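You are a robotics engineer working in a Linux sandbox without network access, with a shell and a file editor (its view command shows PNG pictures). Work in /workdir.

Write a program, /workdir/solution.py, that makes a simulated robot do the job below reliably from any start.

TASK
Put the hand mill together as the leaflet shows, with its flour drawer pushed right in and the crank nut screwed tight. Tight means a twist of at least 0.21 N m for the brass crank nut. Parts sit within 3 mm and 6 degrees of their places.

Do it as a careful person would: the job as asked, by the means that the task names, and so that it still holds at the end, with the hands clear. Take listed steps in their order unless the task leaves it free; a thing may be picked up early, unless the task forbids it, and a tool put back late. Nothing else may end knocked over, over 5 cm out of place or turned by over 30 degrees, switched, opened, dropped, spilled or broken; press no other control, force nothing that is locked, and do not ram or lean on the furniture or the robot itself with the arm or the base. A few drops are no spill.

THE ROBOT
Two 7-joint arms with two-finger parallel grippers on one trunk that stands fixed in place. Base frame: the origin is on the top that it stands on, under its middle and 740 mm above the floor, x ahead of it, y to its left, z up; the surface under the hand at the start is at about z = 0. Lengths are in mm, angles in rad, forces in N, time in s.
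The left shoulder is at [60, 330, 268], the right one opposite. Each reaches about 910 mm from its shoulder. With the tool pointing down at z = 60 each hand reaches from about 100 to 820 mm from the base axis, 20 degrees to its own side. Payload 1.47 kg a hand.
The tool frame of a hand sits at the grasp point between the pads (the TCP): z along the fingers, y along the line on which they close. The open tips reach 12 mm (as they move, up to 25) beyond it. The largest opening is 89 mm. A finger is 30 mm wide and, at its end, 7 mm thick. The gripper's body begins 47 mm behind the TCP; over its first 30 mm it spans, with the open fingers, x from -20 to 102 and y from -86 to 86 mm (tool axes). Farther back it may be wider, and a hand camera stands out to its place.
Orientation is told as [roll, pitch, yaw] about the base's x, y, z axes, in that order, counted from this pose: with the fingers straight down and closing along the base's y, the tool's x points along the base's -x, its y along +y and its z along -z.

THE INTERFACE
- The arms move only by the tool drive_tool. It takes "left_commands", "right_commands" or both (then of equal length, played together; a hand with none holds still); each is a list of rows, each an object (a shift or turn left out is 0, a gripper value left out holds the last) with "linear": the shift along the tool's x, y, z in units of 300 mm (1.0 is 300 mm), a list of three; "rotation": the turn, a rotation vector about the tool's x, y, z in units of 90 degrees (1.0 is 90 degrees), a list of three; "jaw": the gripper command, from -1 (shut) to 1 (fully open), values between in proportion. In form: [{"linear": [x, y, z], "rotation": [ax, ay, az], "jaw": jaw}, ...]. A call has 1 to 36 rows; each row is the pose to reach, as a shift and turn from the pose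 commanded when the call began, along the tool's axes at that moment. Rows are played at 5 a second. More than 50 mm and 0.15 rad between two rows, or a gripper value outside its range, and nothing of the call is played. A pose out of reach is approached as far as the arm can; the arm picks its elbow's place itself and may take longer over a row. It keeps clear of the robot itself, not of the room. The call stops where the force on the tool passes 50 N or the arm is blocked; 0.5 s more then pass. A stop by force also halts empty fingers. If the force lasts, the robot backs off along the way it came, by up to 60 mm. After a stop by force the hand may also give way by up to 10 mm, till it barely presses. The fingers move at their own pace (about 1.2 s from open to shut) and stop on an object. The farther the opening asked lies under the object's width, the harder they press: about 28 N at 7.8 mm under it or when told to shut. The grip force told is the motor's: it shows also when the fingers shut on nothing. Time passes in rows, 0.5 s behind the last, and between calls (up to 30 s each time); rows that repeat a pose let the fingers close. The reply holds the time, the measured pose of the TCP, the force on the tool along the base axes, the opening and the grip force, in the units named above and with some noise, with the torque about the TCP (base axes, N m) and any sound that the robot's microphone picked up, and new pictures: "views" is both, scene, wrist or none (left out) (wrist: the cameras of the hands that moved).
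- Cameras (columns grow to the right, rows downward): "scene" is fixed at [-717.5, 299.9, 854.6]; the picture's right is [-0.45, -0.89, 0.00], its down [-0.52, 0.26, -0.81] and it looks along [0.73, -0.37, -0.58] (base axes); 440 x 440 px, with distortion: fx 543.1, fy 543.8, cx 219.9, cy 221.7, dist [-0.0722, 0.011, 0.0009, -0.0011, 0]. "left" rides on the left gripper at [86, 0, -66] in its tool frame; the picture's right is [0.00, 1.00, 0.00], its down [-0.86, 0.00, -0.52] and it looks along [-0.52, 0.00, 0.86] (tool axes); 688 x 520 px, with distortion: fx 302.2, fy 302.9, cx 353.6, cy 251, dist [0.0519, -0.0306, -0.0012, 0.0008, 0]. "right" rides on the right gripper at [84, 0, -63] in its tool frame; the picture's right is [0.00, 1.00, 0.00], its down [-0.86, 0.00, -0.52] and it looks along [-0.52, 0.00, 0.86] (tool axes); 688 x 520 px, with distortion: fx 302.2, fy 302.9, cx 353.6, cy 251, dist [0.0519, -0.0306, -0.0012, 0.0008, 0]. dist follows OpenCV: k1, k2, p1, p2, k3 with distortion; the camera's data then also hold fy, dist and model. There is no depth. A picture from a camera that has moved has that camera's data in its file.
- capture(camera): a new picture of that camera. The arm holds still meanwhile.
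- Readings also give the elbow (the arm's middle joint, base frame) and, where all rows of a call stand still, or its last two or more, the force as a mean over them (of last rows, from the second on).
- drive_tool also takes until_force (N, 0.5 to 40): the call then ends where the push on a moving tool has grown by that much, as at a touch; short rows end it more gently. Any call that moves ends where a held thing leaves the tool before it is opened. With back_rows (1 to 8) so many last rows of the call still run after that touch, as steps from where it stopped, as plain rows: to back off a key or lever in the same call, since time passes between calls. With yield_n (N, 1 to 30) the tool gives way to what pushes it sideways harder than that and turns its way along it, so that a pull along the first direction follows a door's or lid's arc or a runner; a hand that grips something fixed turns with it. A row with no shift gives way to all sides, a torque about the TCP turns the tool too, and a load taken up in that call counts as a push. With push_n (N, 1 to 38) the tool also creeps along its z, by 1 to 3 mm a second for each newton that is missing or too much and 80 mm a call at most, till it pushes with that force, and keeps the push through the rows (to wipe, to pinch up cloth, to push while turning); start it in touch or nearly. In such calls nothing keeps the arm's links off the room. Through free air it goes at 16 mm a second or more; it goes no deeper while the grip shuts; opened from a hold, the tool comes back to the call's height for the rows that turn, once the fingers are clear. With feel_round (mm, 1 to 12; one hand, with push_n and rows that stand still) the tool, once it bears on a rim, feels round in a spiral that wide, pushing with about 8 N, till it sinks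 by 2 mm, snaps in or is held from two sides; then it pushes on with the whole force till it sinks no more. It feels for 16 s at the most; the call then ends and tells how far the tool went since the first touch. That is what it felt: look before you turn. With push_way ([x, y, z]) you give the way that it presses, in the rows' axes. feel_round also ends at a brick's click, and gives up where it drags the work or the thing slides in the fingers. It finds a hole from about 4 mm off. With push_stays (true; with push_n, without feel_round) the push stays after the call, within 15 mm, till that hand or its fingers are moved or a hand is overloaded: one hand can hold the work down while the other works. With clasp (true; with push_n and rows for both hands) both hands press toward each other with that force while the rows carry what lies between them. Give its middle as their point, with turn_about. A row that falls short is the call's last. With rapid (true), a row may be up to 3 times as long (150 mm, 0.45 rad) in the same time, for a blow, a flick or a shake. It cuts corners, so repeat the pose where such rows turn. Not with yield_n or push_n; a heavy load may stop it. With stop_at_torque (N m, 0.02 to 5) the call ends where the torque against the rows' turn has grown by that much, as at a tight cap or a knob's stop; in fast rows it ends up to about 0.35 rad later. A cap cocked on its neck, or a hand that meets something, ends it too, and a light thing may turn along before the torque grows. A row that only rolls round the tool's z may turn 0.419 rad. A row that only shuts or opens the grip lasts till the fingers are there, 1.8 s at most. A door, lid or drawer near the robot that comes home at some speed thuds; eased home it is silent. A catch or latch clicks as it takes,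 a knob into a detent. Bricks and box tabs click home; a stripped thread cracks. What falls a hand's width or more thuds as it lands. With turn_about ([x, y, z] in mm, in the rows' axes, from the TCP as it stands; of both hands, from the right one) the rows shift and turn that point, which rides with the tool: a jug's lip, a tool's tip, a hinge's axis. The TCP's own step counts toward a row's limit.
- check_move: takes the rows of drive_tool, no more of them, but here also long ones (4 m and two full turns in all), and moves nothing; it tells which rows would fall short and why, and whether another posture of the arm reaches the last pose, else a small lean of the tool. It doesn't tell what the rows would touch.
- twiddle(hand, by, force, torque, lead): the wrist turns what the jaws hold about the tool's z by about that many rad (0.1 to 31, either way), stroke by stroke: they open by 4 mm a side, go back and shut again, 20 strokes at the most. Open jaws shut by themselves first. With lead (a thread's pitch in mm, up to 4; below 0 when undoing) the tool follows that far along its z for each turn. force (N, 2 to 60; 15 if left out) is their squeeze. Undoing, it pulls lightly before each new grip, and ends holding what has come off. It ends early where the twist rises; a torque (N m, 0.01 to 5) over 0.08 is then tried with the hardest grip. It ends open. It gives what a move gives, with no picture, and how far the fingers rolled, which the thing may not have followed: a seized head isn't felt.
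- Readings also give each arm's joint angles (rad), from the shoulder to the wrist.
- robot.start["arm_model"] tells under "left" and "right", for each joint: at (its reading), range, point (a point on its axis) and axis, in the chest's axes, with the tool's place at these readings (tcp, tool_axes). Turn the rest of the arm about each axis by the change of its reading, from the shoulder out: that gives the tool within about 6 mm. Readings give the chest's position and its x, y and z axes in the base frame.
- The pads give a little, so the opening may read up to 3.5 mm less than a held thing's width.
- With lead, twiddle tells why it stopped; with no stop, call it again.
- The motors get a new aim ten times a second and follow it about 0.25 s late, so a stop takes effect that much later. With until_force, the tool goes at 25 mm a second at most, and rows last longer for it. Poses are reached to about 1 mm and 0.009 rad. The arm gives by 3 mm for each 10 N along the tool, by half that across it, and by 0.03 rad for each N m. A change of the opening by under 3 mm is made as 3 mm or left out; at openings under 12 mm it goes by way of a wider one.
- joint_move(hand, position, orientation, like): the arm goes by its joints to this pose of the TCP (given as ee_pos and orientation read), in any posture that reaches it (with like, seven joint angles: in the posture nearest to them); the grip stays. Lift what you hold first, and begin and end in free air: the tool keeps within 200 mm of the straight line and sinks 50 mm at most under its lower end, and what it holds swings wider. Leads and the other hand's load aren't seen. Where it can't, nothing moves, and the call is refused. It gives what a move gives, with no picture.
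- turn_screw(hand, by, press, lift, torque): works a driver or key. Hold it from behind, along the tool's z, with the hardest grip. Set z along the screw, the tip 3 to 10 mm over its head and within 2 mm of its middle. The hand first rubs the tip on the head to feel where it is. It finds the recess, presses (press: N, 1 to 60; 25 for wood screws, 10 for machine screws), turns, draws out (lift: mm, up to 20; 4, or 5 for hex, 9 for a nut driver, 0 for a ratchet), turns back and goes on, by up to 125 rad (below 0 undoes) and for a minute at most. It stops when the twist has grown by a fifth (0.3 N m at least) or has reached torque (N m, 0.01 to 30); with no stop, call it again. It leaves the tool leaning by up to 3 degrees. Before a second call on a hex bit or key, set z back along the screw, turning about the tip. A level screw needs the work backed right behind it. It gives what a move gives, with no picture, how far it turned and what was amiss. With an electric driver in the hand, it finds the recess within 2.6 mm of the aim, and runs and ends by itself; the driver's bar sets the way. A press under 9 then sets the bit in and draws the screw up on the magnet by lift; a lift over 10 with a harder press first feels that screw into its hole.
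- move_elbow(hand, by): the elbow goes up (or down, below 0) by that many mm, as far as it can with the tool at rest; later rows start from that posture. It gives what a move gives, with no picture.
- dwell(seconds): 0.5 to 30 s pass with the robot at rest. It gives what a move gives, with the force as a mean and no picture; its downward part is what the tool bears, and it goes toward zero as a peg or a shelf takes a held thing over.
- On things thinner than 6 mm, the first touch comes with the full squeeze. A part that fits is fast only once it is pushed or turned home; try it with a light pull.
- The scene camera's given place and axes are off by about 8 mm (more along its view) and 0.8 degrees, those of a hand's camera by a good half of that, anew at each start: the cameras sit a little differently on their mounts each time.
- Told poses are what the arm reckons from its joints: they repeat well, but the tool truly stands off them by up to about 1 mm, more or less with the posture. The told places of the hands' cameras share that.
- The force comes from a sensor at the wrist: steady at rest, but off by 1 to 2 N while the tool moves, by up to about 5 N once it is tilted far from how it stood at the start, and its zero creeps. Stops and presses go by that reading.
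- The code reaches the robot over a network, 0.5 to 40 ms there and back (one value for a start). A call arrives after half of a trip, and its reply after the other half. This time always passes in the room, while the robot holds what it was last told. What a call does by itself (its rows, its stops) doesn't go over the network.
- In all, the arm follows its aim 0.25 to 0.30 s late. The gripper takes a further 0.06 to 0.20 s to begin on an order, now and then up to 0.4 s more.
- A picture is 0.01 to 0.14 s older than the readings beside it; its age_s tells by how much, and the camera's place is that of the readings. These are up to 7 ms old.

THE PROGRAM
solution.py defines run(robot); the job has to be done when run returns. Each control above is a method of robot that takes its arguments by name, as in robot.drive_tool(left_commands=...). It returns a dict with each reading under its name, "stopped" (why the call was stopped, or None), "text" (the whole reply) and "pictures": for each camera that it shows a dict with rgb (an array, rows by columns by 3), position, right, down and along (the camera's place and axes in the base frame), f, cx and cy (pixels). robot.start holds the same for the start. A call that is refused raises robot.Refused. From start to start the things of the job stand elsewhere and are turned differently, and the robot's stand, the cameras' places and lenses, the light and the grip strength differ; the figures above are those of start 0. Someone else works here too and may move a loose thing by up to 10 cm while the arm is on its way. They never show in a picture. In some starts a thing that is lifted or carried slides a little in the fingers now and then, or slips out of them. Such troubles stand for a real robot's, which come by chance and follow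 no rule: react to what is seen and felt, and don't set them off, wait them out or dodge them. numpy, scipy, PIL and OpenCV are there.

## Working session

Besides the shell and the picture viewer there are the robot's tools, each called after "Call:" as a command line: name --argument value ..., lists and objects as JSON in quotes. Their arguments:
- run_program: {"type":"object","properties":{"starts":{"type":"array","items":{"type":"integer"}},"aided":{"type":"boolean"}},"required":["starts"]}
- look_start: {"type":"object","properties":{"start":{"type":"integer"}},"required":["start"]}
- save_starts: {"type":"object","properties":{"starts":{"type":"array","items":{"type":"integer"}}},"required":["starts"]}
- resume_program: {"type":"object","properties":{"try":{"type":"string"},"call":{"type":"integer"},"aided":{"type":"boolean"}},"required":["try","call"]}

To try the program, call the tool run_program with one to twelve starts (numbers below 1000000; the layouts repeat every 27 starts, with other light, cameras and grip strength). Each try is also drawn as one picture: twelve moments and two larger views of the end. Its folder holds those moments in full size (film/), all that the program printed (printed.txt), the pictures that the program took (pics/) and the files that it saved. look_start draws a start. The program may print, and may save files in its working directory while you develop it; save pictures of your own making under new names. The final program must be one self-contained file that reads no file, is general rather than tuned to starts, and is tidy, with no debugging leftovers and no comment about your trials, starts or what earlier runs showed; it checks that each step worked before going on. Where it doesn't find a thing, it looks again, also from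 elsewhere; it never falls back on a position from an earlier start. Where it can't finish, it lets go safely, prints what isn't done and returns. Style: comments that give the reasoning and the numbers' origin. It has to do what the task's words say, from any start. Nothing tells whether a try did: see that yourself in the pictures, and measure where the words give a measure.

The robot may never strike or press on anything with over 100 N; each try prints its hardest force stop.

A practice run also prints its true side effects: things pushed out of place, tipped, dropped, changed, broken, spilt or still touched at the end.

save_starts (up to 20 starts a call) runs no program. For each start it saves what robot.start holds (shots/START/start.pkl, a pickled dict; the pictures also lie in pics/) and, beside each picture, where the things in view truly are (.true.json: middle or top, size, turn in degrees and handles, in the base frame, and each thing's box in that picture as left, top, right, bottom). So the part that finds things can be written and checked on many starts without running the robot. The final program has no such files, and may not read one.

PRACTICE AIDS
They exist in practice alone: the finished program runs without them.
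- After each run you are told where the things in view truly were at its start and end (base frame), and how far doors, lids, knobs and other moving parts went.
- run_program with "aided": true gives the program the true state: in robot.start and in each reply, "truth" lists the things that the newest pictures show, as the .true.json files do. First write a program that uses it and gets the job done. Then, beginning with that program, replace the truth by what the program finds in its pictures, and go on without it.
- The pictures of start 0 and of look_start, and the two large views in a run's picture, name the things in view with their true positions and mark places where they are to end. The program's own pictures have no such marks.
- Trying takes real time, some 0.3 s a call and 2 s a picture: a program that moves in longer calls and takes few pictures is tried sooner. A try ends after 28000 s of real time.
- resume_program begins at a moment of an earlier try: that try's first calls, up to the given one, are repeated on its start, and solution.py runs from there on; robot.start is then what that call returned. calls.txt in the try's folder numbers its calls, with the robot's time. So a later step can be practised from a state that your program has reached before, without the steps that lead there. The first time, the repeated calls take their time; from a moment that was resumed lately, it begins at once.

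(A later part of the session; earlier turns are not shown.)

```bash
cd /workdir; cat dev/src/60_job.py | head -520
```

```text
# ---------------------------------------------------------------------------------------------
# The job
# ---------------------------------------------------------------------------------------------
TOUCH = 5.0  # N: well over the sensor's error in motion, well under the 14 N at which parts slide
CREEP = 1.2  # mm a row; a stop then comes 1.5 mm late, which is 5 N more
SEATED = 3.0  # a part that catches on a rim stays 7 mm high at least
PUSHING = 12.0  # the fingers' opening as they push the drawer: they then straddle its knob's top
PITCH = 1.25  # of the nut's thread
NUT_DOWN = 239.5  # the height of its foot on the crank's hub
# Between the pads a part may slide and nod, but hardly move across them or turn otherwise.
IN_FINGERS = [2.5, 0.3, 5.0, 0.004, 0.06, 0.015]
IN_OTHER_FINGERS = [2.5, 1.5, 2.5, 0.008, 0.05, 0.015]  # each arm stands up to 1 mm off its readings


class Step:
    """A part that is lowered onto the mill's axis."""

    def __init__(self, name, grips, host, seat, entry, seats=TURNS, square=-np.inf):
        """host: the part that centres it. seat: its foot's height when home; entry: the height at
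        which it may first touch. seats: how many turns of it fit. square: how deep a square goes
        into its socket."""
        self.name, self.grips, self.host = name, grips, host
        self.seat, self.entry, self.turns, self.square = seat, entry, equal_turns(seats), square

    def way(self, host):
        """The part's poses in the base's axes, from where it hovers to where it is let go."""
        slide = 34 if self.name in ("casing", "shaft") else 18  # how far it may slide and still be held
        return [host @ upright(z=z) for z in (max(self.entry + slide, self.seat + 45), self.seat)]

    def is_on_rim(self, short):
        """For a part that has stopped so far over its seat."""
        return short > self.entry - self.seat - 2

    def is_on(self, pose):
        """Whether the part, at this pose in the base's axes, is on its seat. The crank rocks on its
        square by 5 degrees till the nut is down; the nut is on anywhere along its thread."""
        low, high = (NUT_DOWN, self.seat + 1.5) if self.name == "nut" else (self.seat, self.seat)
        return (np.hypot(*pose[:2, 3]) < 6 and low - 4.5 < pose[2, 3] < high + SEATED
                and pose[2, 2] > np.cos(0.15 if self.host == "shaft" else 0.08))


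class DrawerStep(Step):
    HOME = upright(0, -70.2, 15)

    def way(self, host):
        """It is set on the apron, 3 mm short of the slot, and taken in as far as the fingers allow."""
        return [upright(0, -143, 65), upright(0, -143, self.seat), upright(0, -126, self.seat)]

    def is_on(self, pose):
        return is_near(pose, upright(0, np.clip(pose[1, 3], -134, -70), self.seat), 4.5, 0.1)


STEPS = [
    DrawerStep("drawer", [Grip(56, 70, tips, 0.4, (0, y), SIDES) for tips, y in ((8, 19), (8, 29), (14, 19))], "base", 15, 15, 1),
    Step("bed stone", [Grip(58, 74, 10, 0.4)], "base", 62, 98, 4, 22),
    Step("runner stone", [Grip(58, 74, 3, 0.6)], "base", 86, 98),
    Step("casing", [Grip(84, OPEN, 32, 0.4)], "base", 62, 126),
    Step("cover", [Grip(54, 70, 16, 0.2)], "casing", 121, 128),
    Step("hopper", [Grip(22.4, 32, 38, 0.4)], "cover", 134, 148),
    Step("shaft", [Grip(14.2, 34, 100, 0.6)], "runner stone", 110, 194, 4, 16),
    Step("crank", [Grip(25, 40, 1.5, 0.2, turns=ENDS)], "shaft", 228, 254, 4, 11),
    Step("nut", [Grip(29.5, 44, 3, 0.0)], "shaft", 247, 254)]
ON_NUT = STEPS[-1].grips[0]

# Further grips, good enough for moving a part on the table.
SPARE_GRIPS = {
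    "drawer": [Grip(4, 26, 10, 0.4, (x, 36), SIDES) for x in (26, -26)] + [Grip(4, 26, 10, 0.4, (0, 68), ENDS)],
    "cover": [Grip(84, OPEN, 2, 0.6)],
    "crank": [Grip(22, 40, 16, 0.6, (70, 0)), Grip(35, 50, 1.5, 0.6, (-55, 0), ENDS)],
    "nut": [Grip(29.5, 44, 2, 0.6)]}
# And those that leave room for another hand's fingers.
SPARING_GRIPS = {"drawer": [Grip(56, 70, 8, 0.4, (0, 55), SIDES)],
                 "nut": [Grip(29.5, 44, tips, 0.0) for tips in (8, 12.5)]}
SHAFT_BY_FOOT = Grip(14.2, 34, -49, 0.2, frame=DOWN)


def pushing(turn, lean):
    """The tool's pose, in the drawer's axes, with the fingers' edges on its front. lean: toward the
    mill. The front is 8 mm thick and 39 mm high; the knob reaches up to 29 mm."""
    lean *= 1 if turn == SIDES[0] else -1
    tool = Grip(PUSHING, PUSHING, 31, lean).tool(turn, lean)
    edges = carried(tool, np.array(list(product((FINGER_HALF_WIDTH, -FINGER_HALF_WIDTH), [0], finger_reach(PUSHING) - np.arange(40)))))
    return upright(y=-edges[edges[:, 2] < 39, 1].max() - 8) @ tool


def turning(posture):
    """The postures of an arm whose hand turns all round."""
    postures = np.tile(posture, (13, 1))
    postures[:, 6] = np.linspace(-3, 3, 13)
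    return postures


def turns_on_table(thing):
    return equal_turns(1 if thing.symmetry == 1 else TURNS)


class Job:
    def __init__(self, robot):
        self.room = Room(robot)
        self.planner = Planner(self.room)
        self.things = self.room.things
        self.mill = self.things["base"]  # it takes in each part that is home
        self.shaft = self.things["shaft"]
        self.fitted = {"base": np.eye(4)}  # the poses of those parts' tops, in the base's axes
        self.mill_missed_at = []  # during the present step
        self.pushes = 0  # how often the drawer has been pushed
        self.over_nut = None  # the posture from which the nut is worked

    # --- Planning ----------------------------------------------------------------------------

    def way_in(self, step):
        """The host tells where the mill's axis lies for a part, and how its square is turned."""
        top = self.fitted[step.host]
        return [self.mill.pose @ pose for pose in step.way(upright(*top[:2, 3], 0, yaw_of(top)))]

    def plan(self, step):
        thing = self.things[step.name]
        suits = self.can_screw if step.name == "nut" else None
        plan = self.planner.carry(thing, step.grips, self.way_in(step), step.turns, suits)
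        if thing.fallen and not (plan and plan.cost < 2 * EASY):
            return self.righting(step).plan() or plan
        return plan

    def righting(self, step):
        grips = dict.fromkeys(self.room.arms, step.grips + SPARING_GRIPS.get(step.name, []) + SPARE_GRIPS.get(step.name, []))
        if step.name == "shaft":
            # It goes straight on to the mill, so the arm that is farther off only holds it for the other.
            grips[max(grips, key=lambda arm: np.linalg.norm(arm.shoulder - self.mill.pose[:3, 3]))] = [SHAFT_BY_FOOT]
        return Righting(self.planner, self.things[step.name], grips)

    def plan_move(self, step, spot):
        thing = self.things[step.name]
        grips = step.grips + SPARE_GRIPS.get(step.name, [])
        return self.planner.carry(thing, grips, way_down(spot), turns_on_table(thing))

    def plan_if(self, step, poses):
        """The plan there would be if things stood at these poses, or (None) nowhere."""
        before = {thing: thing.pose for thing in poses}
        for thing, pose in poses.items():
            thing.pose = pose
        plan = self.plan(step)
        for thing, pose in before.items():
            thing.pose = pose
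        return plan

    def prepare(self, step, now):
        """Where the step has no easy plan now: (part, plan, spot) for moving one part on the table
        so that it gets one, or None. That part is a neighbour in the way, or the step's own."""
        thing = self.things[step.name]
        limit = now.cost - 1.5 if now else np.inf
        ends = [thing.pose[:3, 3], self.way_in(step)[1][:3, 3]]
        near = [each for each in STEPS[STEPS.index(step) + 1:] if each.name != "shaft"
                and cdist([self.things[each.name].pose[:3, 3]], ends).min() < 170]
        gone = {self.things[each.name]: None for each in near}

        def helps(poses):
            plan = self.plan_if(step, poses)
            return plan and plan.cost < limit

        if near and helps(gone):
            # Those that may stay are put back one by one; one of the rest is moved.
            for each in near:
                other = self.things[each.name]
                if helps({key: None for key in gone if key is not other}):
                    del gone[other]
                    continue
                for spot in self.planner.free_spots(other, ends):
                    plan = self.plan_move(each, spot)
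                    if plan:
                        return other, plan, spot
        for spot in self.planner.free_spots(thing, ends[1:] * (step.name == "drawer")) * (step.name != "shaft"):
            plan = helps({thing: spot}) and self.plan_move(step, spot)
            if plan:
                return thing, plan, spot
        return None

    def can_screw(self, arm, posture):
        tool = raised(arm.tool_at(posture), -50)
        clearance = self.planner.clearance(arm, 40, skip=["nut", "crank"])
        return len(arm.postures(tool)) and clearance.of_postures(turning(arm.posture_near(posture, tool))).min() > 0

    def spots_for(self, thing):
        """Where a held part may be put; if nowhere else, then back where it was taken from."""
        spots = [self.things["holder"].pose @ IN_HOLDER] if thing is self.shaft else self.planner.free_spots(thing)
        return spots + [thing.pose]

    # --- Taking and putting down -------------------------------------------------------------

    def measure_held(self, arm, view):
        """Parts slide down in the fingers, so the pose in the hand is measured before it matters."""
        thing, pads = arm.load, arm.pads()
        slides = np.array([pose_of(-slide * arm.tool[2, :3] * [1, 0, 1]) for slide in np.arange(-5, np.clip(thing.height - arm.hold.tips, 20, 40), 0.5)])
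        if thing is self.shaft and not thing.fallen:
            # The opening tells if it has slid so far that the fingers hold its square or its stud.
            at_least = np.select([arm.opening < 8.7, arm.opening < 12], [131, 119])
            thing.move(upright(z=min(0, inverse(thing.in_hand)[2, 3] - finger_reach(arm.opening) - at_least)))
            # It mirrors its surroundings and shows only its top, which tells nothing about a nod.
            slides = np.concatenate([across @ slides for across in moves(y=1, step=0.5)])
            self.room.measure([view], thing, [slides], [0.5, 0.3, 5, 0.003, 0.003, 0.003], pads, 0.75)
        elif not self.room.measure([view], thing, [slides], IN_FINGERS, pads):
            shifts = product(range(-12, 13, 2), range(-6, 21, 2), np.arange(-0.4, 0.41, 0.08))
            wide = np.array([pose_of((x, 0, z), rot_y(nod)) for x, z, nod in shifts])
            self.room.measure([view], thing, [wide], IN_FINGERS, pads, SURE)

    def measure_standing(self, views, thing):
        """Measures a thing where it is taken to be, or tells that it is not there."""
        if not self.room.check(views, thing):
            raise Trouble(f"the {thing.name} is not where it was", thing)

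    def host_of(self, thing):
        """What a part rests on that is neither fallen nor on the table."""
        holder = self.things["holder"]
        return holder if apart(thing.pose, holder.pose @ IN_HOLDER) < 5 else self.mill

    def measure_loose(self, view, thing):
        if thing is self.shaft and not thing.fallen:
            # The shaft is a poor mark for the camera, but what it stands in is a good one.
            host = self.host_of(thing)
            own = inverse(host.pose) @ thing.pose
            self.measure_standing([view], host)
            host.settle()
            thing.pose = host.pose @ own
        else:
            self.measure_standing([view], thing)
            if thing.on_table:
                thing.settle()

    def close_on(self, thing, plan, way):
        """Takes the open hand along its way to a part and shuts it; tells the part's pose in the hand."""
        arm, (above, tool) = plan.arm, way
        arm.go(above)
        if arm.straight(tool, 4, until_force=TOUCH):
            arm.grip(0)
            if abs(arm.opening - plan.grip.width) < 3.5:
                # Closing centres the part between the pads.
                return pose_of((inverse(arm.tool) @ tool)[:3, 3] * [1, 0, 1]) @ inverse(plan.grasp)
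            arm.grip(plan.grip.opening)
        arm.go(above, 8)
        raise Trouble(f"the fingers did not get round the {thing.name}", thing)

    def pick(self, thing, plan):
        """Tells whether the part was taken; it is left if it stands otherwise than was planned for."""
        arm, planned = plan.arm, thing.pose
        arm.hold = plan.grip
        self.planner.failed.append(planned @ plan.grasp)
        self.room.make_way_for(arm)
        arm.grip(plan.grip.opening)
        arm.travel(plan.posture)
        self.measure_loose(arm.look(), thing)
        if not is_near(thing.pose, planned, 8, 0.15):
            self.planner.failed.pop()
            return False
        way = pick_way(thing, plan.grasp)
        thing.in_hand, arm.load = self.close_on(thing, plan, way), thing
        arm.go(way[0], 8)
        self.measure_held(arm, arm.look())
        return True

    def hand_over(self, giver, step):
        thing, taker = giver.load, self.room.other(giver)
        self.room.make_way_for(giver)
        plan = next((plan for posture, plan in self.righting(step).meetings(giver) if giver.try_travel(posture)), None)
        if not plan:
            raise Trouble(f"the hands cannot meet to turn the {thing.name} over")
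        self.measure_held(giver, giver.look())
        taker.hold = plan.grip
        taker.grip(plan.grip.opening)
        taker.travel(plan.posture)
        hover = taker.aim
        try:
            view = taker.look()
            view.tool = giver.tool  # The part rides on that tool.
            self.room.measure([view], thing, [moves(3, 1, 3, step=1)], IN_OTHER_FINGERS, giver.pads())
            thing.in_hand = self.close_on(thing, plan, way_along(self.room.pose_now(thing) @ plan.grasp))
        except Trouble:
            taker.grip(plan.grip.opening)
            taker.go(hover, 8)
            taker.travel(taker.home)
            self.room.last_arm = giver
            raise
        giver.load, taker.load, thing.fallen = None, thing, plan.grip is SHAFT_BY_FOOT
        giver.grip(giver.hold.release)
        giver.go(way_along(giver.aim)[0], 8)
        giver.travel(giver.home)
        self.measure_held(taker, taker.look())
        if thing is not self.shaft:
            self.put_down(taker, self.spots_for(thing))

    def bring(self, arm, way, turns):
        """Takes the held part to the beginning of a way; tells how it is turned for that."""
        thing, options = arm.load, []
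        for turned in turns:
            plan = self.planner.to_place(arm, thing, arm.hold, inverse(thing.in_hand), [pose @ turned for pose in way])
            if plan:
                options.append((plan[0] + 0.5 * joint_distance(arm.q, plan[1]), plan[1], turned))
        for _, posture, turned in sorted(options, key=first):
            if (thing.name != "nut" or way[0][2, 3] < 100 or self.can_screw(arm, posture)) and arm.try_travel(posture):
                return turned
        return None

    def let_go(self, arm, rise):
        arm.unload()
        arm.grip(arm.hold.release)
        arm.go(raised(arm.aim, rise), 12)

    def put_down(self, arm, spots):
        """Stands the held part on the first of the spots that it can be brought to."""
        thing = arm.load
        for spot in spots:
            turned = self.bring(arm, way_down(spot), turns_on_table(thing))
            if turned is None:
                continue
            self.measure_held(arm, arm.look())
            tool = spot @ turned @ inverse(thing.in_hand)
            arm.go(raised(tool, 45))
            if arm.straight(raised(tool, 10), 4, until_force=TOUCH):
                arm.straight(raised(tool, -6), CREEP, until_force=TOUCH)
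                self.let_go(arm, 45)
                thing.pose = spot @ turned
                if thing.on_table:
                    thing.settle()
                return
            arm.go(raised(tool, 45), 8)
        raise Trouble(f"there is no place to put the {thing.name} down")

    # --- Fitting -----------------------------------------------------------------------------

    def take_in(self, thing):
        self.fitted[thing.name] = inverse(self.mill.pose) @ thing.pose @ upright(z=thing.height)
        self.mill.take_in(self.things.pop(thing.name))

    def measure_mill(self, view):
        """A hand that leans far, or holds a large part, may see too little of the mill to miss it;
        so it does if the mill was missed once and then found in the same place."""
        if self.room.check([view], self.mill) or len(self.room.sighting(view, self.mill).edges) <= 30:
            return
        if not any(apart(self.mill.pose, pose) < 8 for pose in self.mill_missed_at):
            self.mill_missed_at.append(self.mill.pose)
            raise Trouble("the mill is not where it was", self.mill)

    def measure_stud(self, view):
        """The shaft stands loose in its bush, so its threaded top is measured for itself."""
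        shaft = self.shaft
        shaft.pose = self.mill.pose @ self.fitted["shaft"] @ upright(z=-shaft.height)
        if not self.room.measure([view], shaft, [moves(4, 4, step=1)], [3, 3, 0.3, 1e-4, 1e-4, 1e-4]):
            return False
        self.fitted["shaft"] = inverse(self.mill.pose) @ shaft.pose @ upright(z=shaft.height)
        return True

    def bring_to_mill(self, arm, step):
        turned = self.bring(arm, self.way_in(step), step.turns)
        if turned is None:
            raise Trouble(f"there is no free way for the {step.name}")
        return turned

    def take_aim(self, arm, step, turned):
        """Measures the part and its place in one picture; gives the tool's way from there."""
        above = arm.aim
        for aside in (25, -25, 35) if step.name == "crank" else (0, 20, -20):
            # The crank's own bar hides the shaft from a camera straight over it.
            if aside:
                arm.go(above @ upright(y=aside))
            view = arm.look()
            self.measure_held(arm, view)
            self.measure_mill(view)
            if step.host != "shaft" or self.measure_stud(view):
                break
        return [pose @ turned @ inverse(arm.load.in_hand) for pose in self.way_in(step)]

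    def short(self, arm, step):
        """By how much the held part stands over its seat."""
        return self.room.place_of(arm.load)[2] - self.mill.pose[2, 3] - step.seat

    def lower(self, arm, step):
        """Lowers the part till it touches; tells by how much it then stays over its seat."""
        arm.straight(raised(arm.aim, -self.short(arm, step) - 4), CREEP, until_force=TOUCH)
        self.measure_held(arm, arm.look())
        print(step.name, "short", round(self.short(arm, step), 1), arm.force)
        return self.short(arm, step)

    def coax(self, arm, step, short, sweep):
        """Helps on a part that has stopped short of its seat."""
        def press(poses, force, **options):
            arm.play(poses, push_n=force, push_way=(arm.aim[:3, :3].T @ [0, 0, -1]).tolist(), **options)

        if step.is_on_rim(short):
            press([arm.aim] * 4, 9, feel_round=4)
            return
        if step.square - (8 if step.host == "base" else np.inf) < short < step.square + 3:
            # Its square may be turned off the socket, and stand on it or in its chamfer.
            axis = upright(*self.room.place_of(arm.load))
            angles = sweep * np.sin(np.linspace(0, 2 * np.pi, 37)[1:])
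            press([axis @ upright(yaw=angle) @ inverse(axis) @ arm.aim for angle in angles], 5)
        # It may rub on one side of a close fit.
        before, along_pads = arm.aim, np.cross(arm.aim[:3, 1], [0, 0, 1])
        press([arm.aim] * 10, 8, yield_n=2)
        drift = (arm.aim - before)[:3, 3] @ along_pads
        if step.name in ("casing", "cover") and self.short(arm, step) > 1.8 and abs(drift) > 0.5:
            # A wide part rather nods in the fingers, about the edge that has caught. The hand has
            # drifted away from that edge; going on that way drags it free, and a push levels it.
            press(between(arm.aim, pose_of(3 * np.sign(drift) * along_pads) @ arm.aim, 0.4, 1), 4)
            press([arm.aim] * 10, 8, yield_n=2)

    def lower_home(self, arm, step):
        """Brings the held part to its seat; where it catches, lifts it and takes aim anew."""
        turned, felt = self.bring_to_mill(arm, step), np.eye(4)
        for attempt in range(4):
            above, home = self.take_aim(arm, step, turned)
            aimed = (home @ arm.load.in_hand)[:2, 3]
            arm.go(felt @ above)
            arm.straight(felt @ raised(home, step.entry - step.seat + 4), 4, until_force=TOUCH)
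            # On the rim, a second look comes before feeling round.
            last, short = np.inf if attempt else step.entry - step.seat, self.lower(arm, step)
            while SEATED < short < last - 2:
                # A sweep of 45 degrees either way finds any square; the base's would not turn along after.
                self.coax(arm, step, short, 0.8 if attempt and step.host != "base" else 0.12)
                last, short = short, self.lower(arm, step)
            # Deep in its bush the shaft stands by itself, and can be measured and taken anew.
            if short <= SEATED or (attempt and arm.load is self.shaft and short < 50):
                return
            # The camera may be 2 mm off each time; a part that has entered tells where the axis is.
            felt = upright(*(self.room.place_of(arm.load)[:2] - aimed).clip(-3, 3) * (not step.is_on_rim(short)))
            arm.go(raised(arm.aim, above[2, 3] - arm.aim[2, 3]), 6)
        raise Trouble(f"the {step.name} does not go in")

    def fit_part(self, arm, step):
        thing = arm.load
        self.lower_home(arm, step)
        if step.name == "nut":
            arm.unload()
            self.spin_nut(arm, step.seat - NUT_DOWN)
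            return
        self.let_go(arm, step.way(np.eye(4))[0][2, 3] - step.seat)
        view = arm.look()
        self.measure_mill(view)
        thing.pose = upright(*thing.pose[:2, 3], self.mill.pose[2, 3] + step.seat, yaw_of(thing.pose))
        rocks = 0.06 if step.name == "crank" else 1e-3
        deviations = [2, 2, 0.3 if thing is self.shaft else 3, rocks, rocks, 0.1]
        if not self.room.measure([view], thing, [moves(3, 3, step=1)], deviations, least=GLIMPSED):
            raise Trouble(f"the {step.name} is not seen on its seat", thing)
        print(step.name, "sits", six_of(inverse(self.mill.pose) @ thing.pose))

    def fit_drawer(self, arm, step):
        above, on_apron, inside = self.take_aim(arm, step, self.bring_to_mill(arm, step))
        arm.go(above)
        arm.go(raised(on_apron, 6), 8)
        arm.straight(raised(on_apron, -3), 0.8, until_force=3)
        height = arm.tool[2, 3] + 0.7 - on_apron[2, 3]
        print("apron", height)
        # The slot leaves the drawer about as much room as the camera may be off by.
        for aside, up in ((0, 0), (1.2, 0), (-1.2, 0), (0, 1), (0, -0.8)):
            nudge = pose_of(self.mill.pose[:3, :3] @ [aside, 0, height + up])
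            arm.go(nudge @ on_apron)
            if arm.straight(nudge @ inside, CREEP, until_force=TOUCH):
                self.let_go(arm, 60)
                return
            arm.go(nudge @ on_apron, 4)
        raise Trouble("the drawer caught on its slot")

    def go_to_push(self, drawer):
        """Tells the arm and its way. Where the robot's own body stands close before the mill, the
        hand begins leaning further over the mill and straightens up as it pushes."""
        start, end = (inverse(self.mill.pose) @ drawer.pose)[1, 3] - 6, DrawerStep.HOME[1, 3] - 3
        options = []
        for further, arm, lean, turn in product((0, 0.4), self.room.arms, (0, 0.2, -0.2, 0.4, -0.4), SIDES):
            stations = (start, 70, lean + further), (start, 15, lean + further), (max(start, end - 9), 15, lean), (end, 15, lean)
            way = [self.mill.pose @ upright(0, y, z) @ pushing(turn, each) for y, z, each in stations]
            plan = self.planner.clearance(arm, PUSHING, skip=["drawer"]).best_posture(way)
            if plan:
                cost = plan[0] + 3 * abs(lean) + 10 * further + 0.5 * joint_distance(arm.q, plan[1])
                options.append((cost, arm, plan[1], way))
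        for _, arm, posture, way in sorted(options, key=first):
            self.room.make_way_for(arm)
            arm.grip(PUSHING)
            if arm.try_travel(posture):
                return arm, way
        raise Trouble("no hand can push the drawer")

    def push_drawer(self, drawer):
        arm, way = self.go_to_push(drawer)
        before = self.mill.pose
        self.measure_mill(arm.look())
        way = [self.mill.pose @ inverse(before) @ pose for pose in way]
        arm.go(way[0])
        if not arm.straight(way[1], 4, until_force=TOUCH):
            raise Trouble("the fingers met something in front of the drawer", drawer)
        inward = self.mill.pose[:3, 1]
        if arm.straight(way[2], 2 * CREEP, until_force=TOUCH):
            arm.straight(pose_of(10 * inward) @ way[3], CREEP, until_force=TOUCH)
        stopped_at, end = arm.tool, inverse(self.mill.pose) @ way[3]
        arm.go(pose_of(-6 * inward) @ arm.aim)
        arm.go(raised(arm.aim, 55))
        view = arm.look()
        self.measure_mill(view)
        beyond = (inverse(self.mill.pose) @ stopped_at - end)[1, 3] - 3
        print("pushed", beyond)
        home = self.mill.pose @ DrawerStep.HOME
        drawer.pose = home @ upright(y=min(beyond, 0))
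        seen = self.room.measure([view], drawer, deviations=[1, 3, 1, 0.005, 0.005, 0.01])
        print("drawer sits", six_of(inverse(self.mill.pose) @ drawer.pose))
        # Either measure may be 2 mm off; a drawer that keeps stopping that near is at its stop.
        doubt, self.pushes = 1.5 + 0.7 * self.pushes, self.pushes + 1
        if not (abs(beyond - 1) < 1.5 + doubt or (seen and apart(drawer.pose, home) < doubt)):
            raise Trouble("the drawer is not right in", None if seen else drawer)
        drawer.pose = home

    # --- The nut -----------------------------------------------------------------------------

    def look_at_nut(self, arm, wrist):
        """Measures nut and crank from above, with the last joint at this angle. Tells how far
        the nut stands over its seat."""
        nut, crank = self.things["nut"], self.things["crank"]
        for other_angle in (0, 1.5, -1.5):
            arm.travel(np.r_[self.over_nut[:6], np.clip(wrist + other_angle, -2.9, 2.9)])
            view = arm.look()
            self.measure_mill(view)
            # The crank may have turned along to anywhere, so it hides nothing as yet.
            crank.pose, yaw = None, yaw_of(crank.pose)
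```

```bash
cd /workdir; sed -n 520,790p dev/src/60_job.py
```

```text
            crank.pose, yaw = None, yaw_of(crank.pose)
            found = self.room.measure([view], nut, [moves(z=9, step=0.5)], [3, 3, 3, 0.01, 0.01, 1e-3])
            crank.pose = upright(*nut.pose[:2, 3], self.mill.pose[2, 3] + 228, yaw)
            if found and self.find_crank_turn(view):
                if other_angle:
                    arm.travel(np.r_[self.over_nut[:6], wrist])
                return nut.pose[2, 3] - self.mill.pose[2, 3] - NUT_DOWN
        raise Trouble("the nut and the crank cannot be made out", nut)

    def find_crank_turn(self, view):
        crank = self.things["crank"]
        before, options = crank.pose, []
        for turned in equal_turns(12):
            crank.pose = before @ turned
            sighting, poses = self.room.sighting(view, crank), crank.pose @ moves(yaw=0.27, turn=0.0175)
            if len(sighting.edges):
                options += zip(sighting.strength(poses) / len(sighting.edges) ** 0.5, poses)
        crank.pose = max(options, key=first, default=(0, before))[1]
        return self.room.measure([view], crank, deviations=[1, 1, 1, 0.04, 0.04, 0.1])

    def on_nut(self, arm):
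        """Lowers the open fingers round the nut."""
        x, y, z = self.things["nut"].pose[:3, 3]
        tool = upright(x, y, z, yaw_of(arm.aim @ DOWN)) @ ON_NUT.tool(0, 0)
        arm.go(raised(tool, 22), 10)
        if not arm.straight(tool, 3, until_force=TOUCH):
            raise Trouble("the fingers met something beside the nut")

    def off_nut(self, arm):
        arm.grip(ON_NUT.opening)
        arm.go(raised(arm.aim, 45), 12)

    def spin_nut(self, arm, to_go):
        """Once the nut is down, it only takes the crank round with it, which does no harm."""
        angle = 2 * np.pi * (to_go / PITCH + 0.7)
        for _ in range(4):
            reply = arm.call("twiddle", arm.aim, hand=arm.name, by=min(angle, 31), torque=0.15, lead=PITCH)
            arm.aim = arm.tool
            angle -= reply["fingers rolled"]
            if reply["stopped"] or angle < 1:
                break
        self.things["nut"].pose = upright(*arm.tool[:2, 3], self.mill.pose[2, 3] + NUT_DOWN)
        self.off_nut(arm)

    def turn_nut(self, arm, by, per_row, torque):
        """One clockwise stroke; tells whether the twist rose to the torque."""
        self.on_nut(arm)
        arm.grip(0)
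        if abs(arm.opening - ON_NUT.width) > 3.5:
            raise Trouble("the fingers did not close on the nut")
        angles = np.linspace(0, by, int(by / per_row) + 2)[1:]
        reply = arm.play([arm.aim @ upright(yaw=angle) for angle in angles], stop_at_torque=torque)
        self.off_nut(arm)
        return "torque" in (reply["stopped"] or "")

    def run_nut_down(self, arm):
        for _ in range(4):
            to_go = self.look_at_nut(arm, 0)
            print("to go", to_go)
            if to_go < 1.5:
                return
            self.on_nut(arm)
            self.spin_nut(arm, to_go)
        raise Trouble("the nut does not run down its thread")

    def turn_crank_to(self, arm, yaw, within):
        """By the nut, and clockwise only, which cannot loosen it."""
        for _ in range(6):
            by = (yaw_of(self.things["crank"].pose) - yaw + within) % (2 * np.pi) - within
            print("crank to turn", by)
            if by < within:
                return
            by = min(by - 0.01, 3.3)
            self.look_at_nut(arm, -by / 2)
            self.turn_nut(arm, by, 0.12, 0.2)
            self.look_at_nut(arm, by / 2)
        raise Trouble("the crank does not turn")

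    def tighten(self, arm, stop):
        """Crank, shaft and runner turn at 0.07 N m, so the other hand has to stop the crank."""
        helper = self.room.other(arm)
        _, posture, way, bearing = stop
        self.turn_crank_to(arm, bearing + 0.75, 0.2)
        helper.grip(0)
        helper.travel(posture)
        try:
            helper.go(way[1], 8)
            for torque in (0.3, 0.3, 0.3, 0.24, 0.24):
                # The stop pushes the crank sideways; the pads take that best when they face that way.
                facing = arm.q[6] + yaw_of(arm.tool @ DOWN) - bearing - 0.4
                self.look_at_nut(arm, wrap(facing + 0.5, np.pi) - 0.5)
                if self.turn_nut(arm, 1.2, 0.035, torque):
                    return
            raise Trouble("the nut is down, but could not be tightened")
        finally:
            helper.go(way[0], 12)
            helper.travel(helper.home)
            self.room.last_arm = arm

    def plan_screwing(self):
        """(arm, its posture over the nut, the other hand's plan for stopping the crank)"""
        axis, options = upright(*self.things["crank"].pose[:3, 3]), []
        for arm in self.room.arms:
            x, y, _ = axis[:3, 3] - arm.shoulder
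            tool = axis @ upright(z=57, yaw=np.arctan2(y, x) + np.pi) @ ON_NUT.tool(0, 0)
            postures = arm.postures(tool)
            cost = arm.strain(postures) + [0.5 * joint_distance(np.r_[arm.q[:6], q[6]], q) for q in postures]
            for k in np.argsort(cost)[:60:4]:
                stop = self.can_screw(arm, postures[k]) and self.planner.crank_stop(self.room.other(arm), axis, turning(postures[k]))
                if stop:
                    options.append((cost[k] + stop[0], arm, postures[k], stop))
                    break
        if not options:
            raise Trouble("the hands cannot both get at the crank")
        return min(options, key=first)[1:]

    def finish_nut(self):
        arm, self.over_nut, stop = self.plan_screwing()
        self.room.make_way_for(arm)
        arm.hold = ON_NUT
        arm.grip(ON_NUT.opening)
        self.run_nut_down(arm)
        self.tighten(arm, stop)
        self.look_at_nut(arm, arm.q[6])
        self.turn_crank_to(arm, yaw_of(self.mill.pose), 0.05)

    # --- When things go wrong ----------------------------------------------------------------

    def find_perched(self, thing, step, views):
        """Looks for a part over its seat, and straight under where it was last known to be."""
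        last, options = thing.pose, [(0, None)]
        # The shaft stands only in a hole. Its top alone is too small a mark, so its sides count too.
        thing.fallen, least, play = (True, FOUND, 1) if thing is self.shaft else (False, 0.6, 3)
        perches = [(self.way_in(step)[-1], last[2, 3])] * (thing.name == step.name)
        perches.append((self.things["holder"].pose @ IN_HOLDER, 0) if thing is self.shaft else (raised(last, -10), last[2, 3]))
        for perch, highest in perches:
            for z in np.arange(perch[2, 3], max(highest, perch[2, 3]) + 10, 10):
                thing.pose = upright(*perch[:2, 3], z, yaw_of(last))
                searches = [moves(play + 1, play + 1, 6, step=2)] + [moves(yaw=0.8)] * bool(thing.symmetry)
                share = z > 5 and self.room.measure(views, thing, searches, [play, play] + PERCHED[2:], least=least)
                options.append((share, thing.pose))
        share, pose = max(options, key=first)
        thing.pose, thing.fallen = pose if share else last, False
        if share and thing is self.shaft and pose[2, 3] < 50:
            thing.pose = self.things["holder"].pose @ IN_HOLDER
        return share and not thing.on_table

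    def recover(self, step, lost):
        """Backs off, and finds out anew where the lost things are, and all that is near the hand."""
        room, arm = self.room, self.room.last_arm
        if not arm.load and arm.hold:
            arm.grip(max(arm.opening, arm.hold.release))
        arm.rise(150)
        views = room.look_round(arm)
        aloft = [thing for thing in room.standing() if not (thing.on_table or thing.fallen)]
        # What rests on the mill or in the holder goes where that goes.
        hosts = {thing: self.host_of(thing) for thing in aloft if thing not in lost}
        places = {thing: inverse(host.pose) @ thing.pose for thing, host in hosts.items()}
        missing = [thing for thing in room.standing(aloft) if thing in lost]
        missing += [thing for thing in room.standing(aloft + missing)
                    if apart(thing.pose, arm.tool) < 400 and room.sightings(views, thing) and not room.check(views, thing)]
        all_views = room.find(missing, views, [thing.pose[:2, 3] for thing in missing[:2]])
        for thing in aloft:
            if thing in hosts:
                thing.pose = hosts[thing].pose @ places[thing]
            elif not self.find_perched(thing, step, all_views):
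                thing.fallen = True
                room.find([thing], views, [thing.pose[:2, 3]])
        for arm in room.arms:
            if arm.load and arm.load is not self.shaft and self.mill not in lost:
                # Another grasp may do better.
                self.put_down(arm, self.spots_for(arm.load))

    def give_up(self, left, trouble):
        print(f"Not done: {', '.join(step.name for step in left)} ({trouble}).")
        for arm in self.room.arms:
            try:
                if arm.load:
                    self.put_down(arm, self.spots_for(arm.load))
                arm.rise(150)
            except Trouble as further:
                print(f"Also, {further}.")

    # --- The whole ---------------------------------------------------------------------------

    def fetch(self, step):
        """Gets the step's part into a hand, or does something else that is needed for that."""
        thing = self.things[step.name]
        for arm in self.room.arms:
            if arm.load:
                self.put_down(arm, self.spots_for(arm.load))
        plan = self.plan(step)
        move = (not plan or plan.cost > 2 * EASY) and self.prepare(step, plan)
        print("plan", step.name, plan and (round(plan.cost, 1), plan.arm.name, round(tilt_of(plan.grasp), 2), plan.posture), move and move[0].name)
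        if move:
            moved, plan, spot = move
            if self.pick(moved, plan):
                self.put_down(plan.arm, [spot] + self.spots_for(moved))
        elif plan:
            self.pick(thing, plan)
        else:
            raise Trouble(f"no hand can get at the {step.name}")

    def advance(self, step):
        """Does what comes next for a step; tells whether the step is then done."""
        thing = self.things[step.name]
        arm = self.room.holder_of(thing)
        if arm and arm.hold in step.grips:
            thing.fallen = False
            (self.fit_drawer if step.name == "drawer" else self.fit_part)(arm, step)
        elif arm and thing.fallen and not can_stand_up(thing, arm.hold, inverse(thing.in_hand)):
            self.hand_over(arm, step)
        elif arm:
            self.put_down(arm, self.spots_for(thing))
        elif not step.is_on(inverse(self.mill.pose) @ thing.pose):
            self.fetch(step)
        else:
            if step.name == "drawer":
                self.push_drawer(thing)
            elif step.name == "nut":
                self.finish_nut()
            if step.name not in ("crank", "nut"):
                self.take_in(thing)
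            return True
        return False

    def persist(self, step):
        """A step takes three rounds if all goes well."""
        troubles, fresh = [], []
        self.planner.failed.clear()
        self.mill_missed_at.clear()
        for _ in range(40):
            try:
                if fresh:
                    self.recover(step, [trouble.lost for trouble in fresh])
                    fresh.clear()
                if self.advance(step):
                    return
            except Trouble as trouble:
                print("TROUBLE", step.name, trouble)
                troubles.append(str(trouble))
                fresh.append(trouble)
                if troubles.count(str(trouble)) > 4:
                    raise
        raise Trouble(f"there was no getting on with the {step.name}")

    def run(self):
        left = list(STEPS)
        try:
            self.room.survey()
            while left:
                self.persist(left[0])
                left.pop(0)
        except Trouble as trouble:
            self.give_up(left, trouble)
        for arm in self.room.arms:
            arm.try_travel(arm.home)


def run(robot):
    Job(robot).run()
```

```bash
cd /workdir; cat dev/src/50_room.py
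```

```text
# ---------------------------------------------------------------------------------------------
# The room: what is where
# ---------------------------------------------------------------------------------------------
LOOKOUT_HEIGHT = 335.0  # the open fingers then pass 58 mm over the tallest thing, the leaflet
CLOSE_LOOK = 140.0  # from that far over a part, a pixel is 0.75 mm
LOOKOUT_TURNS = np.radians([-135, -45, 45, 135])  # of the last joint: four pictures all round
LOOKOUTS = [(560, -150), (560, 150), (380, -520), (380, 520), (200, -130), (200, 130)]
FOUND = 0.5  # of a thing that is there, 0.7 to 1 of the marks agree
SURE = 0.7
GLIMPSED = 0.35  # enough where a thing was felt or seen a moment ago
# Large things first: they tell what they hide, and where nothing else can stand.
SEARCH_ORDER = ["leaflet", "base", "casing", "hopper", "holder", "cover", "drawer", "runner stone",
                "bed stone", "crank", "nut", "shaft"]


def moves(x=0, y=0, z=0, yaw=0, step=1.5, turn=0.03):
    """All moves up to so far either way, on a grid."""
    axes = [each * np.arange(-int(limit / each), int(limit / each) + 1)
            for limit, each in zip((x, y, z, yaw), (step, step, step, turn))]
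    return np.array([upright(*move) for move in product(*axes)])


def searches_for(thing, reach):
    """For a thing on the table that may be reach mm off."""
    if thing.name == "leaflet":
        return [moves(y=reach, yaw=0.13, step=2, turn=0.01), moves(x=150, step=2)]
    if thing.name.endswith("stone"):
        # Its outline does not tell how its square is turned.
        return [moves(reach, reach, step=reach / 8), moves(yaw=0.8)]
    return [moves(reach, reach, yaw=0.07 * bool(thing.symmetry), step=reach / 8, turn=0.07)]


class Room:
    def __init__(self, robot):
        self.robot = robot
        self.things = mill_things()
        self.arms = [Arm(name, robot, self) for name in ("right", "left")]
        self.last_arm = self.arms[0]
        pictures = robot.start["pictures"]
        self.overview = [arm.view_of(pictures[arm.name]) for arm in self.arms]
        self.scene = View(pictures["scene"], None, np.zeros(6), self.robot_spheres())
        self.been = np.zeros((0, 2))
        self.update_walls()
        # Till the things are found, anything up to the leaflet's height may stand anywhere.
        self.unknown = [block(210, 1200, -900, 900, 0, 263)]

    def other(self, arm):
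        return self.arms[arm is self.arms[0]]

    def robot_spheres(self):
        mast = np.array(beads(0, (0, 0, 25), (0, 0, 85), 60, 2) + beads(0, (-5, 0, 110), (-170, 0, 750), 30, 22))
        # A camera that sits far back sees the front edge of its gripper's body.
        edge = [(12, y, -57.5, 10) for y in range(-40, 41, 8)]
        # The spheres bulge out of the pads, and would hide the thin shaft between them.
        parts = [arm.spheres(arm.q, np.r_[hand_spheres(max(arm.opening, 19 * bool(arm.load))), edge]) for arm in self.arms]
        parts.append((mast[:, 1:4], mast[:, 4]))
        return tuple(np.concatenate(arrays) for arrays in zip(*parts))

    def update_walls(self):
        """The wall stands behind the table, so it lies outside the convex hull of all the table
        that was seen and of the places where the arms were. A line is (nx, ny, d)."""
        self.table = seen_table(self.overview + [self.scene])
        self.table_edges = ConvexHull(self.table).equations
        self.been = np.r_[self.been, self.robot_spheres()[0][:, :2]]
        lines = ConvexHull(np.r_[self.table, self.been]).equations
        self.walls = lines[lines[:, 0] > 0.3]

    def standing(self, without=()):
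        return [thing for thing in self.things.values()
                if thing.pose is not None and not thing.held and thing not in without]

    def standing_solids(self, without=()):
        return [solid for thing in self.standing(without) for solid in placed(thing.pose, thing.solids)]

    def holder_of(self, thing):
        return next((arm for arm in self.arms if arm.load is thing), None)

    def pose_now(self, thing):
        return self.holder_of(thing).tool @ thing.in_hand if thing.held else thing.pose

    def place_of(self, thing):
        return self.pose_now(thing)[:3, 3]

    # --- Measuring ---------------------------------------------------------------------------

    def sighting(self, view, thing):
        others = self.standing_solids([thing])
        for arm in self.arms:
            if arm.load and arm.load is not thing:
                others += placed((view.tool if view.mount is arm.mount else arm.tool) @ arm.load.in_hand, arm.load.solids)
        return Sighting(view, thing, others)

    def sightings(self, views, thing):
        """The thing in the four nearest pictures that show enough of it."""
        views = sorted(views, key=lambda view: np.linalg.norm(view.pose[:3, 3] - self.place_of(thing)))
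        sightings = (self.sighting(view, thing) for view in views)
        return list(islice((each for each in sightings if len(each.edges) >= 8), 4))

    def measure(self, views, thing, searches=(), deviations=STANDING, about=np.eye(4), least=FOUND, reluctance=0.0):
        """Fits a thing to pictures. Tells the share of its marks that agree; if too few do, it
        tells 0 and the thing stays where it was taken to be.

        searches: lists of moves; from each in turn the best is taken before a fit. These and the
        deviations that the fit may make count in the frame about, given in the thing's axes.
        reluctance: how many more marks a move has to bring, by the square of its length.
        """
        before, play = (thing.pose, thing.in_hand), {thing: play_of(deviations, about)}
        for search in searches:
            costs = reluctance * (search[:, :3, 3] ** 2).sum(1)
            sightings, search = self.sightings(views, thing), about @ search @ inverse(about)
            if sightings:
                thing.move(search[(sum(each.strength(each.pose @ search) for each in sightings) - costs).argmax()])
                fit(sightings, play, (3,))
        share = fit(self.sightings(views, thing), play, (3, 2))
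        if share < least:
            thing.pose, thing.in_hand = before
        return share * (share >= least)

    def check(self, views, thing):
        """Measures a thing that should be within 8 mm of its pose; tells whether it is."""
        if thing.fallen:
            level = pose_of(thing.middle, thing.pose[:3, :3].T)
            return self.measure(views, thing, [moves(8, 8, yaw=0.07, step=1, turn=0.07)], LYING, level, GLIMPSED)
        return self.measure(views, thing, searches_for(thing, 8), STANDING if thing.on_table else PERCHED, reluctance=0.06)

    def calibrate(self, rounds):
        """Fits both hands' cameras and all things to the pictures together."""
        things = [thing for thing in self.standing() if thing.name not in ("shaft", "leaflet")]
        fingers = [finger_sighting(views) for views in rounds]
        play = {thing: play_of(STANDING) for thing in things} | {each.thing: RIGID for each in fingers}
        for reaches in ((10, 7), (5, 4), (3, 2)):
            sightings = [self.sighting(view, thing) for view in self.overview for thing in things]
            fit(sightings + fingers, play, reaches, calibrate=True)
        for thing in things:
            thing.settle()

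    # --- Finding -----------------------------------------------------------------------------

    def is_free(self, places):
        """Whether places lie on the table and beside all that is known to stand there."""
        feet = [drum(60, 0, 100, *arm.shoulder[:2]) for arm in self.arms]
        low = [(pose, size) for pose, size in MAST + feet + self.standing_solids() if pose[2, 3] - size[2] < 10]
        on_table = (places[..., :2] @ self.table_edges[:, :2].T + self.table_edges[:, 2]).max(-1) < 20
        return on_table & (Solids(low).distance(places + [0, 0, 1]).min(-1) > 4)

    def chart(self, views, cell):
        return Chart(views, self.table.min(0), self.table.max(0), cell)

    def guesses(self, thing, chart):
        """(score, pose) from a thing's colours. The stones' squares are too small to tell so."""
        looks_round = thing.name.endswith("stone") or not thing.symmetry
        yaws = np.arange(1 if looks_round else 48 // thing.symmetry) * np.pi / 24
        thing.pose = None
        found = chart.guesses(thing, yaws, self.is_free, 10 if thing.name == "leaflet" else 4)
        return [(score, pose) for score, pose in found if score > 0.15]

    def locate(self, thing, chart, least):
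        """Tries the guesses from a thing's colours against its edges, and keeps the best."""
        options = [(0, None)]
        for score, thing.pose in self.guesses(thing, chart):
            share = self.measure(chart.views, thing, searches_for(thing, 3 * chart.cell), least=least)
            options.append((score * share, thing.pose))
        thing.pose = max(options, key=first)[1]
        if thing.pose is not None:
            thing.settle()

    def locate_all(self, things, views, least):
        """Tells which of the things are still missing."""
        fine, coarse = self.chart(views, 4), self.chart(views, 12)
        for thing in sorted(things, key=lambda thing: SEARCH_ORDER.index(thing.name)):
            if not thing.fallen:
                self.locate(thing, coarse if thing.name == "leaflet" else fine, least)
        return [thing for thing in things if thing.pose is None]

    def locate_fallen(self, thing, views):
        """Outlines tell roughly how a part may lie, its edges decide. Tells the share that agrees."""
        hunt, options = Hunt(thing, views, self.standing([thing])), [(-np.inf, 0, None)]
        deviations, middle = [3, 3, 3, 4 / thing.radius, 4 / thing.radius, 0.2], pose_of(thing.middle)
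        for place in hunt.places():
            for thing.pose in hunt.poses_near(place):
                fit(self.sightings(views, thing), {thing: play_of(deviations, middle)}, (6, 4))
                share = self.measure(views, thing, [moves(z=3, yaw=0.8)] * (thing.symmetry == 4), deviations, middle, 0)
                # The marks for it, less those against it: upside down, the nut has just a few more.
                marks = (2 * share - 1) * sum(len(each.edges) for each in self.sightings(views, thing))
                options.append((marks + 500 * hunt.scores(thing.pose[None])[0], share, thing.pose))
        _, share, thing.pose = max(options, key=first)
        return share

    def hunt(self, thing, views):
        """Looks for a part any way up, and makes sure from close by. Tells whether it was found."""
        fallen, thing.fallen = thing.fallen, True
        for look in range(4):
            share = self.locate_fallen(thing, views)
            if look and share > FOUND:
                if thing.name == "casing" and thing.pose[2, 2] < 0:
                    thing.move(upright(z=thing.height) @ DOWN)  # It is the same either way up.
                if thing.on_table:
                    thing.settle()
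                return True
            if share < (0.4 if look else 0.25):
                break
            *place, height = carried(thing.pose, thing.middle)
            views = self.look_from(place, height + CLOSE_LOOK) or views
        thing.pose, thing.fallen = None, fallen
        return False

    def find(self, things, views, near=()):
        """Locates things; till all are found, the hands look from further places. Gives all the views.

        near: once parts have been handled, the places to look first. Parts may then lie any way up.
        """
        before, newest = {thing: thing.pose for thing in things}, views
        for thing in things:
            thing.pose = None
        lookouts = list(near) + sorted(LOOKOUTS, key=lambda place: cdist([place], near).min()) if near else LOOKOUTS
        for count, place in enumerate(lookouts + [None]):
            things = self.locate_all(things, views, SURE if count < 3 else FOUND)
            if near and newest:
                things = [thing for thing in things
                          if not (thing.name in UNDERSIDES and (thing.fallen or count) and self.hunt(thing, newest))]
            # The leaflet matters only as something in the way.
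            if place is None or (all(thing.name == "leaflet" for thing in things) and count >= 2 * len(things)):
                break
            newest = self.look_from(place)
            views = views + newest
        for thing in things:
            thing.pose = before[thing]  # The arms still keep clear of where it was last seen.
        missing = [thing.name for thing in things if thing.name != "leaflet"]
        if missing:
            raise Trouble("cannot find the " + ", ".join(missing))
        return views

    # --- Looking round -----------------------------------------------------------------------

    def go_to_lookout(self, arm, wanted, height=LOOKOUT_HEIGHT):
        """Takes the hand as near to a place over the table as it can turn all round there."""
        clearance = arm.clearance()
        places = np.concatenate([grid_points(np.arange(60, 700, 40.0), np.arange(-600, 601, 40.0), z).reshape(-1, 3)
                                 for z in np.arange(height, max(height + 60, LOOKOUT_HEIGHT + 30), 60)])
        for place in places[np.argsort(np.linalg.norm(places - [*wanted, height], axis=1))[:600]]:
            x, y, _ = place - arm.shoulder
            options = arm.postures(upright(*place, np.arctan2(y, x) + np.pi) @ DOWN)
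            if len(options) and arm.strain(options).min() < 1:
                turning = np.tile(options[arm.strain(options).argmin()], (13, 1))
                turning[:, 6] = np.linspace(LOOKOUT_TURNS[0], LOOKOUT_TURNS[-1], 13)
                if clearance.of_postures(turning).min() > TRAVEL_SLACK:
                    return arm.try_travel(turning[0 if arm.q[6] < 0 else -1])
        return False

    def look_round(self, arm):
        """Pictures from where the hand is, with the last joint turned as far round as there is room."""
        views, clearance = [], arm.clearance()
        for turn in LOOKOUT_TURNS[::1 if arm.q[6] < 0 else -1]:
            goal = np.r_[arm.q[:6], turn]
            if abs(arm.q[6] - turn) < 0.1 or (clearance.of_postures(np.linspace(arm.q, goal, 20)).min() > 5
                                              and arm.leg(arm.q, goal)):
                views.append(arm.look())
        return views or [arm.look()]

    def look_from(self, place, height=LOOKOUT_HEIGHT):
        """The pictures that the nearer free hand takes over a place, if it gets there."""
        arm = min(self.arms, key=lambda arm: (bool(arm.load), np.linalg.norm(arm.shoulder[:2] - place)))
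        self.make_way_for(arm)
        return self.look_round(arm) if self.go_to_lookout(arm, place, height) else []

    def survey(self):
        for arm in sorted(self.arms, key=lambda arm: -arm.mirror * arm.tool[1, 3]):
            self.go_to_lookout(arm, (320, -230 * arm.mirror))
        rounds = [self.look_round(arm) for arm in self.arms]
        for views in rounds:
            calibrate_by_fingers(views)
            self.overview += views
        self.update_walls()
        for arm in self.arms:
            self.choose_home(arm)
        # The fingers tell little about a camera's tilt; the plainest things, found by colour, do.
        chart = self.chart(self.overview, 5)
        for name in ("base", "casing", "drawer", "cover", "runner stone", "bed stone", "crank", "nut"):
            self.things[name].pose = max(self.guesses(self.things[name], chart), key=first, default=(0, None))[1]
        self.calibrate(rounds)
        shaft = self.things["shaft"]
        self.find([thing for thing in self.things.values() if thing is not shaft], self.overview)
        self.calibrate(rounds)
        shaft.pose = self.things["holder"].pose @ IN_HOLDER
        self.unknown = []

    def choose_home(self, arm):
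        """The arm waits drawn in, high up and turned away from the middle of the table."""
        clearance = arm.clearance()
        for bearing in np.radians([90, 110, 70, 130, 50, 150, 30]) * -arm.mirror:
            place = arm.shoulder + rot_z(bearing) @ [290, 0, LOOKOUT_HEIGHT - arm.shoulder[2]]
            options = arm.postures(upright(*place, bearing + np.pi) @ DOWN)
            arm.home = options[arm.strain(options).argmin()]
            if clearance.of_postures(arm.home[None])[0] > TRAVEL_SLACK:
                return
        arm.home = arm.q

    def make_way_for(self, arm):
        other = self.other(arm)
        if not other.load and not is_near(other.tool, other.tool_at(other.home), 10, 0.1):
            other.travel(other.home)


def finger_sighting(views):
    """The fingers are the one thing that stays dark in all pictures of a hand's camera."""
    view = copy.copy(views[0])
    view.smooth = np.max([each.smooth for each in views], axis=0)
    view.sight = np.full_like(view.sight, 1e4)
    return Sighting(view, open_fingers())


def calibrate_by_fingers(views):
    """A camera that sits 10 mm off sees the fingers 30 px off, so the fit begins at many places."""
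    mount, results = views[0].mount, []
    for shift in product((0, -7, 7), (0, -7, 7), (0, -10, 10, -20, 20)):
        mount[:] = *shift, 0, 0, 0
        fingers = finger_sighting(views)
        share = fit([fingers], {fingers.thing: RIGID}, (25, 12, 6, 3), calibrate=True)
        results.append((share, mount.copy()))
        if share > 0.95:
            break
    mount[:] = max(results, key=first)[1]
    for view in views:
        view.draw_robot()
```

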